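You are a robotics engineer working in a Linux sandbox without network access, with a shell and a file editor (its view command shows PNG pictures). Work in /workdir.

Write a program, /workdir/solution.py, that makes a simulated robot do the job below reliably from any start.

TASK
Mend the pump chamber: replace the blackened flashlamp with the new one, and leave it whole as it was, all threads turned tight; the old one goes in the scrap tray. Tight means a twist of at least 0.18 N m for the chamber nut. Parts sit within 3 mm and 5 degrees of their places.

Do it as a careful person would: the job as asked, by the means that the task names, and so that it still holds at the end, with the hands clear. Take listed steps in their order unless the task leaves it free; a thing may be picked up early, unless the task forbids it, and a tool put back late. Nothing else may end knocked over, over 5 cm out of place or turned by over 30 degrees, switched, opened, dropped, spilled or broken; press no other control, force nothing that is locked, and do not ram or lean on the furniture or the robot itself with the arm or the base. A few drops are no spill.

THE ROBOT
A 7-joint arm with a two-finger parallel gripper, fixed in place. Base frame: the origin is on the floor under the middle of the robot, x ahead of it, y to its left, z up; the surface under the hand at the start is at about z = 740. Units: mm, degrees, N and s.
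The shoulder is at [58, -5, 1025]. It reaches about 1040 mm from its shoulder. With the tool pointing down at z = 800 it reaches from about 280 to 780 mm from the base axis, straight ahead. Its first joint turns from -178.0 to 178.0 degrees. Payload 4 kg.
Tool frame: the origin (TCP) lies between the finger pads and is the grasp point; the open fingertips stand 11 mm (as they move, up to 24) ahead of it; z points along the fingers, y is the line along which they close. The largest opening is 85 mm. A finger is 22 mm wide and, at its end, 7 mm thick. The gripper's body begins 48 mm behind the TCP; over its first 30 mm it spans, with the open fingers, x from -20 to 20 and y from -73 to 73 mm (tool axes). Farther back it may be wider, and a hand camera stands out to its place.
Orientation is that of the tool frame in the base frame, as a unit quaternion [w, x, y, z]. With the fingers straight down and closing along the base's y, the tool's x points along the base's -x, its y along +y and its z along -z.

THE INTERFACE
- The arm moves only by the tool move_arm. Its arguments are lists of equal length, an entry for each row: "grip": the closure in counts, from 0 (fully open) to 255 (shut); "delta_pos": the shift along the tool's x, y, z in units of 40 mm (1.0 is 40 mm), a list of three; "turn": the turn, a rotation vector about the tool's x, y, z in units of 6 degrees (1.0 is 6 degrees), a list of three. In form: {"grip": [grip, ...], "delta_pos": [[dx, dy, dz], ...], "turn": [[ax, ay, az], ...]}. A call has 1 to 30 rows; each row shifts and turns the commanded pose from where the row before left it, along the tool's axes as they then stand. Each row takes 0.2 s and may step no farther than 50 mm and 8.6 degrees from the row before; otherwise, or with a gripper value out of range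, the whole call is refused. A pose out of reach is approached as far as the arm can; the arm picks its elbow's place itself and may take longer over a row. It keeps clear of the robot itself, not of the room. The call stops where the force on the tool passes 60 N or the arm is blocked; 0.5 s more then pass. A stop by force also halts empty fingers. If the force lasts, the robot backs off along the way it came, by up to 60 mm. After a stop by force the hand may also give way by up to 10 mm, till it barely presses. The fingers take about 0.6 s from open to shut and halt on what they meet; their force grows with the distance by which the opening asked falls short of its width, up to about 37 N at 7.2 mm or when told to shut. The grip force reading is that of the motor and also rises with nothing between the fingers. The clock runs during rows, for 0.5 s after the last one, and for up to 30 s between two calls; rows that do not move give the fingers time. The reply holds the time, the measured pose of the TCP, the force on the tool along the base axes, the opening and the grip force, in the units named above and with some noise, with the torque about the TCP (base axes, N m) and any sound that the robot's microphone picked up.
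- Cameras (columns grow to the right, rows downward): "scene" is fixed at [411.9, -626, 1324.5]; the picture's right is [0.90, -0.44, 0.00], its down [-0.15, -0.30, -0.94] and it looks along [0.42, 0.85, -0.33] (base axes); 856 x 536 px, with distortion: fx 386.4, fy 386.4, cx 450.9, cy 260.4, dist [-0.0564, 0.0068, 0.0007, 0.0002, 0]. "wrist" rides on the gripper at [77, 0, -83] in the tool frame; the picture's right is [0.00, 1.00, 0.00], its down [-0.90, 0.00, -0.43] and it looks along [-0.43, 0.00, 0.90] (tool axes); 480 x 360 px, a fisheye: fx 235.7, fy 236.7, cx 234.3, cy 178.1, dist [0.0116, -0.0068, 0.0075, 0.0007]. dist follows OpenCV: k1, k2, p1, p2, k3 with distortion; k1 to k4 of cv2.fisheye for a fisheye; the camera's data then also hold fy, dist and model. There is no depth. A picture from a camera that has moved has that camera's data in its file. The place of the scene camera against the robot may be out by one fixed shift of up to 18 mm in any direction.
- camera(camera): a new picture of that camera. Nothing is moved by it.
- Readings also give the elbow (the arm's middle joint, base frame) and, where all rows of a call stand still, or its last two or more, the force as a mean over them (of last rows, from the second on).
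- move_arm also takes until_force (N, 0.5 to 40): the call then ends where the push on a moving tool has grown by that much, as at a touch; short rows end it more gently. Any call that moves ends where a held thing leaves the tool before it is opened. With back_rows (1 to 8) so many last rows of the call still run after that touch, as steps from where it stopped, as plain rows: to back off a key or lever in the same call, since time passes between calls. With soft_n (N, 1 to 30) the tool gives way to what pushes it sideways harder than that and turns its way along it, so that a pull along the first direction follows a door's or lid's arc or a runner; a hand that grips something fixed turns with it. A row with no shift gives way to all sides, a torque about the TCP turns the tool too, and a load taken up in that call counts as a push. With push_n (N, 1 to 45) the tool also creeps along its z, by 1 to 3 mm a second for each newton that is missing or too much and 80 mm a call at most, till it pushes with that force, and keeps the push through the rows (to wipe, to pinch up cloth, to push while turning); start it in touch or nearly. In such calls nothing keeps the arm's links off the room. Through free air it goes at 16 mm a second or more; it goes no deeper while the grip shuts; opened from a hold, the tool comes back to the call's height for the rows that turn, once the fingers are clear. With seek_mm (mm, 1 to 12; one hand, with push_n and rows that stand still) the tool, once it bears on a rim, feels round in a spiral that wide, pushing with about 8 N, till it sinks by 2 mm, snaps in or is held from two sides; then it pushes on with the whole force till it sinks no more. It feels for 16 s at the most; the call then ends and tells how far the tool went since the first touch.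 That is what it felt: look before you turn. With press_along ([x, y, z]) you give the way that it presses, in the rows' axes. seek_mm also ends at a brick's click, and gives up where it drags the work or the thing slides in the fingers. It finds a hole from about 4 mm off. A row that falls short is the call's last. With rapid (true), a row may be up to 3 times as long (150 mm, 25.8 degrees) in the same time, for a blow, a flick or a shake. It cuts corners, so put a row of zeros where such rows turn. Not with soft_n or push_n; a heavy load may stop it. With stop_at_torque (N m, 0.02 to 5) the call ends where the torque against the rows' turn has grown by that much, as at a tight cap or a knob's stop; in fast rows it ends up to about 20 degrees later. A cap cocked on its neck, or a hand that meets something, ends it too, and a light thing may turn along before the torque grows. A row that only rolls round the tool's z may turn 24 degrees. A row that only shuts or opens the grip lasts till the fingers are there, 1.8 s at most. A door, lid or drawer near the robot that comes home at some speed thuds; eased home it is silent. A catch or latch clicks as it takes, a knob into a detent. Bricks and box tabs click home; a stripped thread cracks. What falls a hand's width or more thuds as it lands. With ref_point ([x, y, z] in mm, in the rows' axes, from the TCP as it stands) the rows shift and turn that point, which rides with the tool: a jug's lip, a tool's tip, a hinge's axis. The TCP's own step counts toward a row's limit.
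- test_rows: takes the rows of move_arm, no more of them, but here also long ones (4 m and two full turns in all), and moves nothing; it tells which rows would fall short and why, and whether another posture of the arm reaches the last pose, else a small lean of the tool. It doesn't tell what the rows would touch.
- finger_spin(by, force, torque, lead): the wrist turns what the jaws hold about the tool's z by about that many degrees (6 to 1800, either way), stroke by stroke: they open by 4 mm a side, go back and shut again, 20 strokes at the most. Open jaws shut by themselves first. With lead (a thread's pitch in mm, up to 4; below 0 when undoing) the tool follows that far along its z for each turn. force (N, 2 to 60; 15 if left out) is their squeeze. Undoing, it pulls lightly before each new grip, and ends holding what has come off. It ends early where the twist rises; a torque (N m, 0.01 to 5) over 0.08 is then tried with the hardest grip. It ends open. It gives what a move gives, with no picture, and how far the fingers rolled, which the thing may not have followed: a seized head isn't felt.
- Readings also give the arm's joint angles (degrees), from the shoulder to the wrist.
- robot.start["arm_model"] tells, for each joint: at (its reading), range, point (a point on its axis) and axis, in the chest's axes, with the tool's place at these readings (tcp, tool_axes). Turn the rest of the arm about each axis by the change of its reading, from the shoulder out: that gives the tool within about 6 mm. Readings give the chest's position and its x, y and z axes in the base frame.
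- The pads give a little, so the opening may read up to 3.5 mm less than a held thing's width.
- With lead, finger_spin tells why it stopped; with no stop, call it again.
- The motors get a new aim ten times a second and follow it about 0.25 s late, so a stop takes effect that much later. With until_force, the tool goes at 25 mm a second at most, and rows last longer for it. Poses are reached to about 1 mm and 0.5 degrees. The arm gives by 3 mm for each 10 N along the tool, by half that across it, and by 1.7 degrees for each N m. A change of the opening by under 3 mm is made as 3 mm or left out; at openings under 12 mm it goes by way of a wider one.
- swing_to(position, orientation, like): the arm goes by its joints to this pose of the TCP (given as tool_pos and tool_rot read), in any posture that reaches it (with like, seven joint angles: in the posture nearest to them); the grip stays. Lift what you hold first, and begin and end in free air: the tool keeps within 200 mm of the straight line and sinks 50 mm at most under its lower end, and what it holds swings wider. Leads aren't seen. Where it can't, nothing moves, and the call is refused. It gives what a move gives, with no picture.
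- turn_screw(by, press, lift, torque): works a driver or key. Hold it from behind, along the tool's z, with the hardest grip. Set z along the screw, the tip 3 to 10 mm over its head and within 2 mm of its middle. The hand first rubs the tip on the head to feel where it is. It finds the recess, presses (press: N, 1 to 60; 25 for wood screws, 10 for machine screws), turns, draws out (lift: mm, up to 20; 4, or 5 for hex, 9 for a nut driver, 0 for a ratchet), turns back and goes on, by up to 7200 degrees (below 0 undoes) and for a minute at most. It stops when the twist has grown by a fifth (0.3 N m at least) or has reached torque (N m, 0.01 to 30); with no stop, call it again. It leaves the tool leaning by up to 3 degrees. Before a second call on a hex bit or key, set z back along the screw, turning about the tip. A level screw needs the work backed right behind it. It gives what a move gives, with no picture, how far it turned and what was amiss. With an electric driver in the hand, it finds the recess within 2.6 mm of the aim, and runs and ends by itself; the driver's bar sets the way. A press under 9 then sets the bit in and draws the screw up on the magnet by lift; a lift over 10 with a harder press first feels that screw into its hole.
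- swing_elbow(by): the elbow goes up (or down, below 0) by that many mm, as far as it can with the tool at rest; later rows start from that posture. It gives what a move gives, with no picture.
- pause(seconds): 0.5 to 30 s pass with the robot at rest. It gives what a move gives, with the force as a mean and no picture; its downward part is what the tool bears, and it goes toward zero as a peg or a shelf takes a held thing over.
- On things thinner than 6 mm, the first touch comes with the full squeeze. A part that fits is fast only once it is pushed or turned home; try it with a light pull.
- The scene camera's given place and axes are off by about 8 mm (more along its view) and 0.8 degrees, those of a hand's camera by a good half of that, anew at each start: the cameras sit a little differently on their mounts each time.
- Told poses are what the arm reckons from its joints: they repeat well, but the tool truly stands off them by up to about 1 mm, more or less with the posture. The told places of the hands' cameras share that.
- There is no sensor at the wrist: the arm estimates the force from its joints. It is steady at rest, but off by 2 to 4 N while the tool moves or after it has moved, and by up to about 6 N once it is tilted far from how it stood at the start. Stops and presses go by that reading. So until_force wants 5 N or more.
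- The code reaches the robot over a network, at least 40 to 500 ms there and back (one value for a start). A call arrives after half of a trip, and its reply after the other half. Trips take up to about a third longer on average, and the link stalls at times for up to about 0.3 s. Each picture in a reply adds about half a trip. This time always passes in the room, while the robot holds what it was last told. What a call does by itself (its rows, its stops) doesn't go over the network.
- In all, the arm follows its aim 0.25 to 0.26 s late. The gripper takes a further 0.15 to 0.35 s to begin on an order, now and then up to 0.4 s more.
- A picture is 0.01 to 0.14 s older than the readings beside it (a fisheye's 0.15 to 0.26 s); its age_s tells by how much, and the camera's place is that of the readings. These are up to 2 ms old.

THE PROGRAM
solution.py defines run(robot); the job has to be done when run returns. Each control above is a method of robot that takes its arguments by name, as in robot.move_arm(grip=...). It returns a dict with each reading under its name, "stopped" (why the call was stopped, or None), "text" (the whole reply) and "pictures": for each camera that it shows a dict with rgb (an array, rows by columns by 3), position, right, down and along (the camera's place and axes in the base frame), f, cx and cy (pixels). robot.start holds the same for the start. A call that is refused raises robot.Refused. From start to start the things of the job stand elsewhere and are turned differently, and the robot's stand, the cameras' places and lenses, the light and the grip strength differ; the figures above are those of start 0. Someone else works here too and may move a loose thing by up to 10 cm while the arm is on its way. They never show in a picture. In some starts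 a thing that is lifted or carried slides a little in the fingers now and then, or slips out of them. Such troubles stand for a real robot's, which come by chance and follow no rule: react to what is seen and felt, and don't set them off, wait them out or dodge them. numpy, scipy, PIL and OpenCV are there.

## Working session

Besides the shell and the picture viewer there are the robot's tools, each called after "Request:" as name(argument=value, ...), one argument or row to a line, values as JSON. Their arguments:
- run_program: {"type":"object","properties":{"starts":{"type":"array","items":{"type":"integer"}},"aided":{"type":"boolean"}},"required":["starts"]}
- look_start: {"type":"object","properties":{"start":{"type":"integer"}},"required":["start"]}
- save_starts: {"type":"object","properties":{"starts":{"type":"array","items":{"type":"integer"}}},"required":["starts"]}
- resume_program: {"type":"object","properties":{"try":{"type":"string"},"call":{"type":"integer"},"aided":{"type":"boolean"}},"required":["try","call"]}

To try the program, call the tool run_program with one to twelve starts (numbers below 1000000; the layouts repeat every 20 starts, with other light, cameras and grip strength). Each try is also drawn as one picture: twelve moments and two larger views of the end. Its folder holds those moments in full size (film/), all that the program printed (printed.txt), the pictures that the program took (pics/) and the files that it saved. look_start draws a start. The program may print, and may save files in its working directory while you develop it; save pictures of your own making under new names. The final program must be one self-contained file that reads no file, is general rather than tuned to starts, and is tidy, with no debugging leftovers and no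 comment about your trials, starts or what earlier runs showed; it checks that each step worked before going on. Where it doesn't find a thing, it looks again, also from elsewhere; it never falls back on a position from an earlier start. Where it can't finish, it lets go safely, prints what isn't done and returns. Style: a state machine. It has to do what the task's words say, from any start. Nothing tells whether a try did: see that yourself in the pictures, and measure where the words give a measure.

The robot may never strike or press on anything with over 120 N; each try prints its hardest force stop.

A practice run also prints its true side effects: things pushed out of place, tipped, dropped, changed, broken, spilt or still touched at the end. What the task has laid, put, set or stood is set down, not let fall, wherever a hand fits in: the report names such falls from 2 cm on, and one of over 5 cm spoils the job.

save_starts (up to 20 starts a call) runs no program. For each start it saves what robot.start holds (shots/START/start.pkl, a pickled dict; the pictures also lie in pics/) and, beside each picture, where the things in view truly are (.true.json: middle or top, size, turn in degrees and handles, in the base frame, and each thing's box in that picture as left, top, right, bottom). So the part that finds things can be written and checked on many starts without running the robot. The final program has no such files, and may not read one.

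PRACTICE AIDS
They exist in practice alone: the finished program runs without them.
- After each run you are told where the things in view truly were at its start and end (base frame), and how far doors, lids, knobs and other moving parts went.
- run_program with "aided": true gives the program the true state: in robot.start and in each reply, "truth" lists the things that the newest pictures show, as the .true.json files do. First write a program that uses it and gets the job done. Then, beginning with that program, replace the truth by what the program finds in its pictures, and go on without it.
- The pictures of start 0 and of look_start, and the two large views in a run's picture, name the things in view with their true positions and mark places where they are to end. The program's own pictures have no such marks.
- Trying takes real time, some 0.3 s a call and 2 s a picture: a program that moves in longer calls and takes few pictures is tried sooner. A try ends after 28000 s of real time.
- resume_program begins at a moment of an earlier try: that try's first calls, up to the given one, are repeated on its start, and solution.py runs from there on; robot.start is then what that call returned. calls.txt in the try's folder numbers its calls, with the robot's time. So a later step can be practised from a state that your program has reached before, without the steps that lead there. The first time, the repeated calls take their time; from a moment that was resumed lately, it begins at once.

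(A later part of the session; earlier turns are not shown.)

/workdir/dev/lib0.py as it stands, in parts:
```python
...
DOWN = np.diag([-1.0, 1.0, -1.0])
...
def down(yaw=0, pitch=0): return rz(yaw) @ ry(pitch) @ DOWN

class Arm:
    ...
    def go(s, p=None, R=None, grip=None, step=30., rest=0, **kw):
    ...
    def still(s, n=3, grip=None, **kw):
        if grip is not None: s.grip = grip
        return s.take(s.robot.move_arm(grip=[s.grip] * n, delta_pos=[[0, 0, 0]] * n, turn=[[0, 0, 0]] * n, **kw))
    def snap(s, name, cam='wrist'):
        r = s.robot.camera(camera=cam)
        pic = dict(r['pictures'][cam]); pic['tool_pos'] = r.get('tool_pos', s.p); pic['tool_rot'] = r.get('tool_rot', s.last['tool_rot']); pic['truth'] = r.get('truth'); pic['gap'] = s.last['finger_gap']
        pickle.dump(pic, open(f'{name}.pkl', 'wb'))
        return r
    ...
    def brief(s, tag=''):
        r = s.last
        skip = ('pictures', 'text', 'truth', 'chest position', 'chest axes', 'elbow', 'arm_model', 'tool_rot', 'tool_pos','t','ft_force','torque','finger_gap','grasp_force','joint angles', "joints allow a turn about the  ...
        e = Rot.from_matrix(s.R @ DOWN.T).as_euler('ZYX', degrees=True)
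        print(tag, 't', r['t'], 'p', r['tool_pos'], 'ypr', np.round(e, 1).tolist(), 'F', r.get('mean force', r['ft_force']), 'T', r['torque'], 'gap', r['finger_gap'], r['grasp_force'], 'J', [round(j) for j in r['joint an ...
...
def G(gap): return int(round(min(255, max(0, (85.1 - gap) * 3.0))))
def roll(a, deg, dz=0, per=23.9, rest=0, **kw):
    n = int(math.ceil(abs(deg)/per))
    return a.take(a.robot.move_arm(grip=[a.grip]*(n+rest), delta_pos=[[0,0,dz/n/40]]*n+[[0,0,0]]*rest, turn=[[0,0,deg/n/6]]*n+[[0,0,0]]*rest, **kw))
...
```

Request:
resume_program(
  try="010_start0",
  call=349,
  aided=true,
)

```text
start 0: the program ran to its end; ended at 773 s after 8 calls; force stops 0; side effects: pc cover is still touched; picture: runs/017_start0/film.png
truly, at the start (base frame, mm): new flashlamp middle [567.0, -98.0, 746.0], turned 57.0 degrees; chamber cover middle [440.0, -20.0, 783.0], turned -90.0 degrees; chamber nut middle [440.0, 61.0, 808.0], turned -90.0 degrees; chamber nut middle [440.0, -101.0, 808.0], turned -90.0 degrees; scrap tray top [435.0, 219.0, 744.0], turned -53.0 degrees; scrap tray middle [435.0, 219.0, 751.0], turned -53.0 degrees; pump chamber leaflet middle [743.0, -136.0, 873.0], turned -92.0 degrees; microscope leaflet middle [751.0, 310.0, 873.0], turned 90.0 degrees; purple lens cap middle [537.0, 392.0, 746.0], turned -90.0 degrees; green lens cap middle [601.0, 392.0, 746.0], turned -90.0 degrees; red lens cap middle [473.0, 392.0, 746.0], turned -90.0 degrees; blue lens cap middle [409.0, 392.0, 746.0], turned -90.0 degrees
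truly, at the end (base frame, mm): new flashlamp middle [439.0, -23.0, 784.0], turned -91.0 degrees; ceramic reflector middle [440.0, -21.0, 780.0], turned -90.0 degrees; chamber cover middle [440.0, -20.0, 822.0], turned -90.0 degrees; chamber nut middle [340.0, -149.0, 747.0], turned 144.0 degrees; chamber nut middle [339.0, -101.0, 747.0], turned -92.0 degrees; blackened flashlamp middle [435.0, 218.0, 750.0], turned -53.0 degrees; scrap tray middle [435.0, 219.0, 751.0], turned -53.0 degrees; pump chamber leaflet middle [743.0, -136.0, 873.0], turned -92.0 degrees; yellow lens cap middle [345.0, 392.0, 746.0], turned -90.0 degrees; purple lens cap middle [537.0, 392.0, 746.0], turned -90.0 degrees
start t 771.2 p [439.7, -20.1, 845.7] ypr [90.0, -0.6, -0.2] F [-0.1, -0.5, -2.2] T [0.11, 0.0, -0.04] gap 50.0 36.6 J [38, 38, 63, 117, -45, 52, -41] {}
None
      chamber cover [440.0, -20.0, 822.0] [188.0, 50.0, 35.0] -90.0 1 [803.0, 840.0]
      chamber cover [440.0, -20.0, 822.0] [188.0, 50.0, 35.0] -90.0 1 [803.0, 840.0]
      chamber cover [440.0, -20.0, 822.0] [188.0, 50.0, 35.0] -90.0 1 [803.0, 840.0]
      chamber cover [440.0, -20.0, 822.0] [188.0, 50.0, 35.0] -90.0 1 [803.0, 840.0]
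      chamber cover [440.0, -20.0, 822.0] [188.0, 50.0, 35.0] -90.0 1 [803.0, 840.0]
      chamber cover [440.0, -20.0, 822.0] [188.0, 50.0, 35.0] -90.0 1 [803.0, 840.0]
      chamber cover [440.0, -20.0, 822.0] [188.0, 50.0, 35.0] -90.0 1 [803.0, 840.0]
      chamber cover [440.0, -20.0, 822.0] [188.0, 50.0, 35.0] -90.0 1 [803.0, 840.0]
```

```bash
cd /workdir; cat > dev/e11.py <<'EOF'
def get(a,key,name='t'):
    T=a.snap(name)['truth']
    c=[t for t in T if key in t['name']]
    if not c:
        T=a.snap(name+'s','scene')['truth']; c=[t for t in T if key in t['name']]
    return c[0] if c else None
def run(robot):
    a = Arm(robot, 255); Y=down(90); n=0
    for cyc in range(12):
        out=[]; lost=False
        for p in ([340,-20,880],[440,-20,880],[440,-20,845],[440,-20,880],[340,-20,880],[340,-20,795]):
            a.go(p,Y); t=get(a,'cover')
            out.append(np.round(t['centre']-a.p).astype(int).tolist()+[t['tilt']])
            if a.last['stopped'] or a.last['finger_gap']<45:
                a.brief('LOST'); print(a.last['stopped'], t); a.snap(f'lost{cyc}'); a.snap(f'losts{cyc}','scene'); lost=True; break
        print(cyc,out)
        if not lost: a.go([340,-20,770], Y, step=1.5, until_force=6)
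        a.still(1,grip=G(70)); a.go(a.p+[0,0,60]); t=get(a,'cover')
        if t['tilt']>10 or t['centre'][2]<740: print(t); return
        c=np.array(t['centre']); R=down(t['yaw']+180); a.go([c[0],c[1],860],R); a.go(c+[0,0,24.5],R); a.still(1,grip=255)
EOF
cat dev/lib0.py dev/e11.py > solution.py
```

```text
(no output)
```

Request:
resume_program(
  try="010_start0",
  call=342,
  aided=true,
)

```text
start 0: the program ran to its end; ended at 994 s after 228 calls; force stops 0; side effects: pc cover is still touched; picture: runs/018_start0/film.png
truly, at the start (base frame, mm): new flashlamp middle [567.0, -98.0, 746.0], turned 57.0 degrees; chamber cover middle [440.0, -20.0, 783.0], turned -90.0 degrees; chamber nut middle [440.0, 61.0, 808.0], turned -90.0 degrees; chamber nut middle [440.0, -101.0, 808.0], turned -90.0 degrees; scrap tray top [435.0, 219.0, 744.0], turned -53.0 degrees; scrap tray middle [435.0, 219.0, 751.0], turned -53.0 degrees; pump chamber leaflet middle [743.0, -136.0, 873.0], turned -92.0 degrees; microscope leaflet middle [751.0, 310.0, 873.0], turned 90.0 degrees; purple lens cap middle [537.0, 392.0, 746.0], turned -90.0 degrees; green lens cap middle [601.0, 392.0, 746.0], turned -90.0 degrees; red lens cap middle [473.0, 392.0, 746.0], turned -90.0 degrees; blue lens cap middle [409.0, 392.0, 746.0], turned -90.0 degrees
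truly, at the end (base frame, mm): new flashlamp middle [439.0, -23.0, 784.0], turned -91.0 degrees; ceramic reflector middle [440.0, -21.0, 780.0], turned -90.0 degrees; chamber cover middle [338.0, -21.0, 758.0], turned -90.0 degrees; chamber nut middle [340.0, -149.0, 747.0], turned 144.0 degrees; chamber nut middle [339.0, -101.0, 747.0], turned -92.0 degrees; blackened flashlamp middle [435.0, 218.0, 750.0], turned -53.0 degrees; scrap tray top [435.0, 219.0, 744.0], turned -53.0 degrees; scrap tray middle [435.0, 219.0, 751.0], turned -53.0 degrees; pump chamber leaflet middle [743.0, -136.0, 873.0], turned -92.0 degrees; yellow lens cap middle [345.0, 392.0, 746.0], turned -90.0 degrees; blue lens cap middle [409.0, 392.0, 746.0], turned -90.0 degrees; red lens cap middle [473.0, 392.0, 746.0], turned -90.0 degrees
0 [[0, 0, -23, 0], [0, 0, -24, 0], [0, 0, -25, 0], [-1, 0, -24, 0], [-1, 0, -25, 0], [0, 0, -24, 0]]
1 [[0, 0, -25, 0], [0, 1, -24, 0], [0, 0, -24, 0], [-1, 0, -25, 0], [0, 0, -24, 0], [0, 1, -24, 0]]
2 [[-1, -1, -24, 0], [1, 0, -23, 0], [-1, -1, -24, 0], [0, 0, -24, 0], [0, 0, -23, 0], [0, 0, -23, 0]]
3 [[0, 1, -24, 0], [0, 1, -24, 0], [0, 0, -23, 0], [-1, 0, -24, 0], [0, 1, -24, 0], [0, 1, -23, 0]]
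4 [[0, 0, -24, 0], [0, 0, -24, 1], [0, 0, -24, 0], [0, -1, -24, 0], [0, 0, -24, 0], [0, 0, -24, 0]]
5 [[-1, -1, -24, 0], [0, -1, -24, 0], [0, -1, -24, 1], [0, -1, -24, 0], [-1, 0, -24, 1], [0, 0, -24, 0]]
6 [[0, 0, -23, 0], [0, 0, -24, 1], [0, 0, -23, 0], [0, 1, -24, 0], [0, 1, -25, 0], [0, 0, -24, 1]]
7 [[0, -1, -23, 0], [0, -1, -23, 0], [-1, -1, -23, 0], [0, -1, -23, 0], [0, -1, -24, 0], [-1, 0, -24, 0]]
8 [[0, -1, -24, 0], [0, 0, -24, 1], [0, -1, -24, 0], [0, 0, -23, 0], [0, -1, -24, 0], [0, -1, -24, 0]]
9 [[0, 1, -24, 0], [-1, 0, -24, 0], [0, 1, -24, 0], [-1, 0, -24, 0], [0, 0, -23, 0], [0, 1, -24, 0]]
10 [[0, 0, -23, 0], [-1, -1, -24, 0], [0, -1, -23, 0], [0, -2, -24, 0], [-1, -1, -24, 0], [0, 0, -24, 0]]
11 [[0, 0, -23, 1], [0, 0, -23, 0], [0, -1, -24, 0], [0, 0, -23, 0], [0, 0, -24, 0], [-1, 0, -23, 0]]
```

```bash
cd /workdir; cat > dev/e12.py <<'EOF'
class Arm2(Arm):
    def __init__(s, robot):
        Arm.__init__(s, robot); s.cp=s.p.copy(); s.cR=s.R.copy(); s.yaw=360. if s.last['joint angles'][6]>0 else 0.; s.errs=[]; s.k=0
    def sync(s):
        s.cp=s.p.copy(); s.cR=s.R.copy()
        y=Rot.from_matrix(s.R @ DOWN.T).as_euler('ZYX', degrees=True)[0]
        g=s.last['joint angles'][6]+180+math.degrees(math.atan2(s.p[1],s.p[0]))
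        s.yaw=g+(y-g+180)%360-180
    def to(s,p,yaw=None,grip=None,step=30.,rest=0,**kw):
        p=np.array(p,float); yaw=s.yaw if yaw is None else yaw
        if grip is not None: s.grip=grip
        n=int(max(1,math.ceil(np.linalg.norm(p-s.cp)/step),math.ceil(abs(yaw-s.yaw)/7.5)))
        rows=[];Rc=s.cR
        for i in range(n):
            Rn=down(s.yaw+(yaw-s.yaw)*(i+1)/n)
            rv=Rot.from_matrix(Rc.T@Rn).as_rotvec(degrees=True); rv*=min(1,8.5/max(1e-9,np.linalg.norm(rv)))
            rows.append(((Rc.T@(p-s.cp)/n/40).tolist(),(rv/6).tolist())); Rc=Rc@Rot.from_rotvec(rv,degrees=True).as_matrix()
        rows += [([0, 0, 0], [0, 0, 0])] * rest
        for i in range(0, len(rows), 30):
            c = rows[i:i + 30]
            r = s.take(s.robot.move_arm(grip=[s.grip] * len(c), delta_pos=[a for a, b in c], turn=[b for a, b in c], **kw))
            if r['stopped']:
                if 'changed by as much' not in r['stopped']: print('STOP',r['t'],r['stopped'],r['tool_pos'],r['finger_gap'])
                s.sync(); return r
        s.errs.append(np.r_[s.p-p,Rot.from_matrix(s.R@Rc.T).as_rotvec(degrees=True),rest])
        s.cp=p+0.2*(s.p-p); s.cR=Rot.from_rotvec(0.2*Rot.from_matrix(s.R@Rc.T).as_rotvec()).as_matrix()@Rc; s.yaw=yaw
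        return r
    def take(s,r):
        extra=[k for k in r if 'sound' in k or 'hear' in k]
        if extra: print('SOUND',r.get('t'),[(k,r[k]) for k in extra])
        return Arm.take(s,r)
    def see(s,tag,key=None,near=None):
        s.k+=1; T=s.snap(f'{s.k:03d}_{tag}')['truth']
        if key is None: return
        c=[t for t in T if key in t['name'] and 'centre' in t]
        if not c or (key=='nut' and len(c)<2):
            T=s.robot.camera(camera='scene')['truth']; c+=[t for t in T if key in t['name'] and 'centre' in t]
        if not c: raise RuntimeError('not seen '+key)
        if near is not None: c.sort(key=lambda t:np.linalg.norm(np.array(t['centre'])[:2]-near[:2]))
        t=c[0]; t['c']=np.array(t['centre']); return t
SPEC={'nut':(19,45,26),'cover':(22,70,50),'refl':(18,55,36),'black':(19.5,24,9.5),'new':(19.5,30,9.5)}
def near_yaw(y,period,mid=180): return mid+(y-mid+period/2)%period-period/2
def pick(a,key,guess):
    dz,op,w=SPEC[key]
    for it in range(5):
        a.to([a.cp[0],a.cp[1],max(a.cp[2],860)]); a.to([guess[0],guess[1],870],grip=0,rest=2); t=a.see('find_'+key,key,guess)
        if np.linalg.norm(t['c'][:2]-guess[:2])>5: print('MOVED',a.last['t'],key,guess,t['c'],t['yaw'],t['tilt'])
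        if t['c'][2]<730 or (t['tilt']>30 and key in('cover','refl','nut')): print(t); raise RuntimeError('bad pose')
        yaw=a.yaw if key=='nut' else near_yaw(t['yaw'],180,170)
        if key=='new' and t['c'][0]>C[0]+60: yaw=near_yaw(t['yaw'],180,0)%360
        a.to(t['c']+[0,0,dz+55],yaw,grip=G(op),rest=2) if np.linalg.norm(t['c'][:2]-guess[:2])<5 and abs(yaw-a.yaw)<5 else (a.to([t['c'][0],t['c'][1],870],yaw),a.to(t['c']+[0,0,dz+55],yaw,grip=G(op),rest=2))
        t2=a.see('hover_'+key,key,t['c']); guess=t2['c']
        if np.linalg.norm(t2['c']-t['c'])>3: print('MOVED2',a.last['t'],key,t['c'],t2['c'],t2['yaw']); continue
        a.to(t['c']+[0,0,dz],step=15,rest=2); t2=a.see('at_'+key,key,t['c']); guess=t2['c']
        if np.linalg.norm(t2['c']-t['c'])>3: print('MOVED3',a.last['t'],key,t['c'],t2['c'],t2['yaw']); continue
        a.still(1,grip=255); return a.see('shut_'+key,key,t['c'])
def carry(a,key,dest,yaw,seat=False):
    dz,op,w=SPEC[key]; log=[]
    def chk(tag):
        t=a.see(tag+'_'+key,key,a.p); off=a.R.T@(t['c']-a.p); log.append(np.round(off).astype(int).tolist()+[t['tilt'],t['foot_top_z'][1]-t['foot_top_z'][0]])
        if a.last['finger_gap']<w-4 or np.linalg.norm(off)>45:
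            a.still(4,grip=G(op)); t=a.see('lost_'+key,key,a.p); a.snap(f'{a.k:03d}_scene','scene'); print('LOST',a.last['t'],key,tag,log,'tool',a.p,'now',t['c'],t['yaw'],t['tilt'],t['foot_top_z']); return t,None
        return t,off
    H=880 if key=='cover' else 850
    for tag,p,y in (('up',[a.cp[0],a.cp[1],H],None),('over',[dest[0],dest[1],H],yaw),('pre',np.array(dest)+[0,0,dz+(38 if key=='cover' else 32 if key=='refl' else 22)],yaw)):
        a.to(p,y,step=10 if tag!='over' else 25,rest=2); t,off=chk(tag)
        if off is None: return t['c']
    o=a.R@off; o[0]=0
    for i in range(4):
        a.to(np.array(dest)-o+[0,0,a.cp[2]-dest[2]+o[2]],rest=2)
        if not seat or np.linalg.norm(a.errs[-1][:2])<0.4: break
    a.to(np.array(dest)-o-[0,0,5],step=2,until_force=6); t,off=chk('down')
    a.still(1,grip=G(min(op,w+14))); a.to(a.cp+[0,0,50],rest=2); t=a.see('left_'+key,key,np.array(dest))
    print(key,log,'end',t['c']-dest,t['yaw'],t['tilt'])
    return None if np.linalg.norm(t['c']-dest)<(3 if seat else 15) else t['c']
def move(a,key,src,dest,yaw,seat=False):
    for i in range(4):
        t=pick(a,key,np.array(src,float))
        if key=='new': yaw=90 if math.cos(math.radians(t['yaw']+180-a.yaw))>0 else 270
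        src=carry(a,key,np.array(dest,float),yaw,seat)
        if src is None: return
    raise RuntimeError('failed '+key)
def run(robot):
    global C
    a=Arm2(robot); T=robot.start['truth']
    C=np.array([t for t in T if 'cover' in t['name']][0]['centre']); C[2]=0
    L=[t for t in T if 'new' in t['name']][0]['centre']
    try:
        ys=(270,180,90) if a.yaw>180 else (90,180,270)
        a.to(C+[0,0,1000],ys[0],rest=2); a.see('high')
        for y in ys:
            x=down(y)[:,0]
            a.to(C-70*x+[0,0,900],y,rest=2); a.see('cal')
            a.to(C-(0 if y!=180 else 30)*x+[0,0,850],y,rest=2); a.see('cal')
        a.to(C+[0,0,980],rest=2); a.see('high')
        a.to(C+[0,0,840],grip=255,rest=2); a.see('cal'); a.to(C+[0,0,815],step=1.5,until_force=6); print('touch',a.p[2]); a.to(C+[0,0,860])
        park={-1:C+[-95,-122,747],1:C+[-95,122,747]}
        for sgn in (-1,1):
            N=C+[0,81*sgn,0]; y=90 if sgn>0 else 270
            a.to([a.cp[0],a.cp[1],860]); a.to(N+[0,0,860],y,grip=G(45),rest=2); a.see('onstud_nut'); a.to(N+[0,0,860],50); a.to(N+[0,0,827.5])
            for i in range(9):
                a.still(1,grip=255); roll(a,-260,-0.7 if i<8 else 0); a.still(1,grip=G(36))
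                if i<8: roll(a,260)
            a.sync(); a.to(N+[0,0,870]); a.to(N+[0,0,870],y)
            move(a,'nut',N+[0,0,814],park[sgn],y)
        a.to([a.cp[0],a.cp[1],870])
        move(a,'cover',C+[0,0,783],C+[-95,0,757.5],90)
        a.to([a.cp[0],a.cp[1],870]); a.to(C+[0,100,950],rest=2); tray=a.see('high','tray')
        lamp=a.see('high','new'); print('lamp',L,lamp['c'],'tray',tray['c']-C); L=lamp['c']
        cands=[C+[u,v,755] for u,v in((100,60),(100,-60),(-95,190),(-95,-190))]
        RP=max(cands,key=lambda p:min(np.linalg.norm(p-L)-61,np.linalg.norm(p-tray['c'])-90,70))
        move(a,'refl',C+[0,0,779],RP,90)
        a.to([a.cp[0],a.cp[1],870]); a.to([tray['c'][0]-20,tray['c'][1],900],90,rest=2); t2=a.see('tray','tray')
        if np.linalg.norm(t2['c']-tray['c'])>3: print('TRAY MOVED',tray['c'],t2['c'])
        move(a,'black',C+[0,0,780],[t2['c'][0],t2['c'][1],750],near_yaw(t2['yaw'],180,90))
        move(a,'new',L,C+[0,0,780],90,True)
        a.to([a.cp[0],a.cp[1],870],90)
        move(a,'refl',RP,C+[0,0,779],90,True)
        move(a,'cover',C+[-95,0,757.5],C+[0,0,783.5],90,True)
        for sgn in (1,-1):
            y=90 if sgn>0 else 270
            a.to([a.cp[0],a.cp[1],880],y)
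            move(a,'nut',park[sgn],C+[0,81*sgn,814],y,True)
    except RuntimeError as e: print('FAIL',e)
    E=np.array(a.errs); np.save('errs.npy',E); print('err sd',np.round(E[E[:,6]>0].std(0),2))
EOF
cat dev/lib0.py dev/e12.py > solution.py
```

```text
(no output)
```

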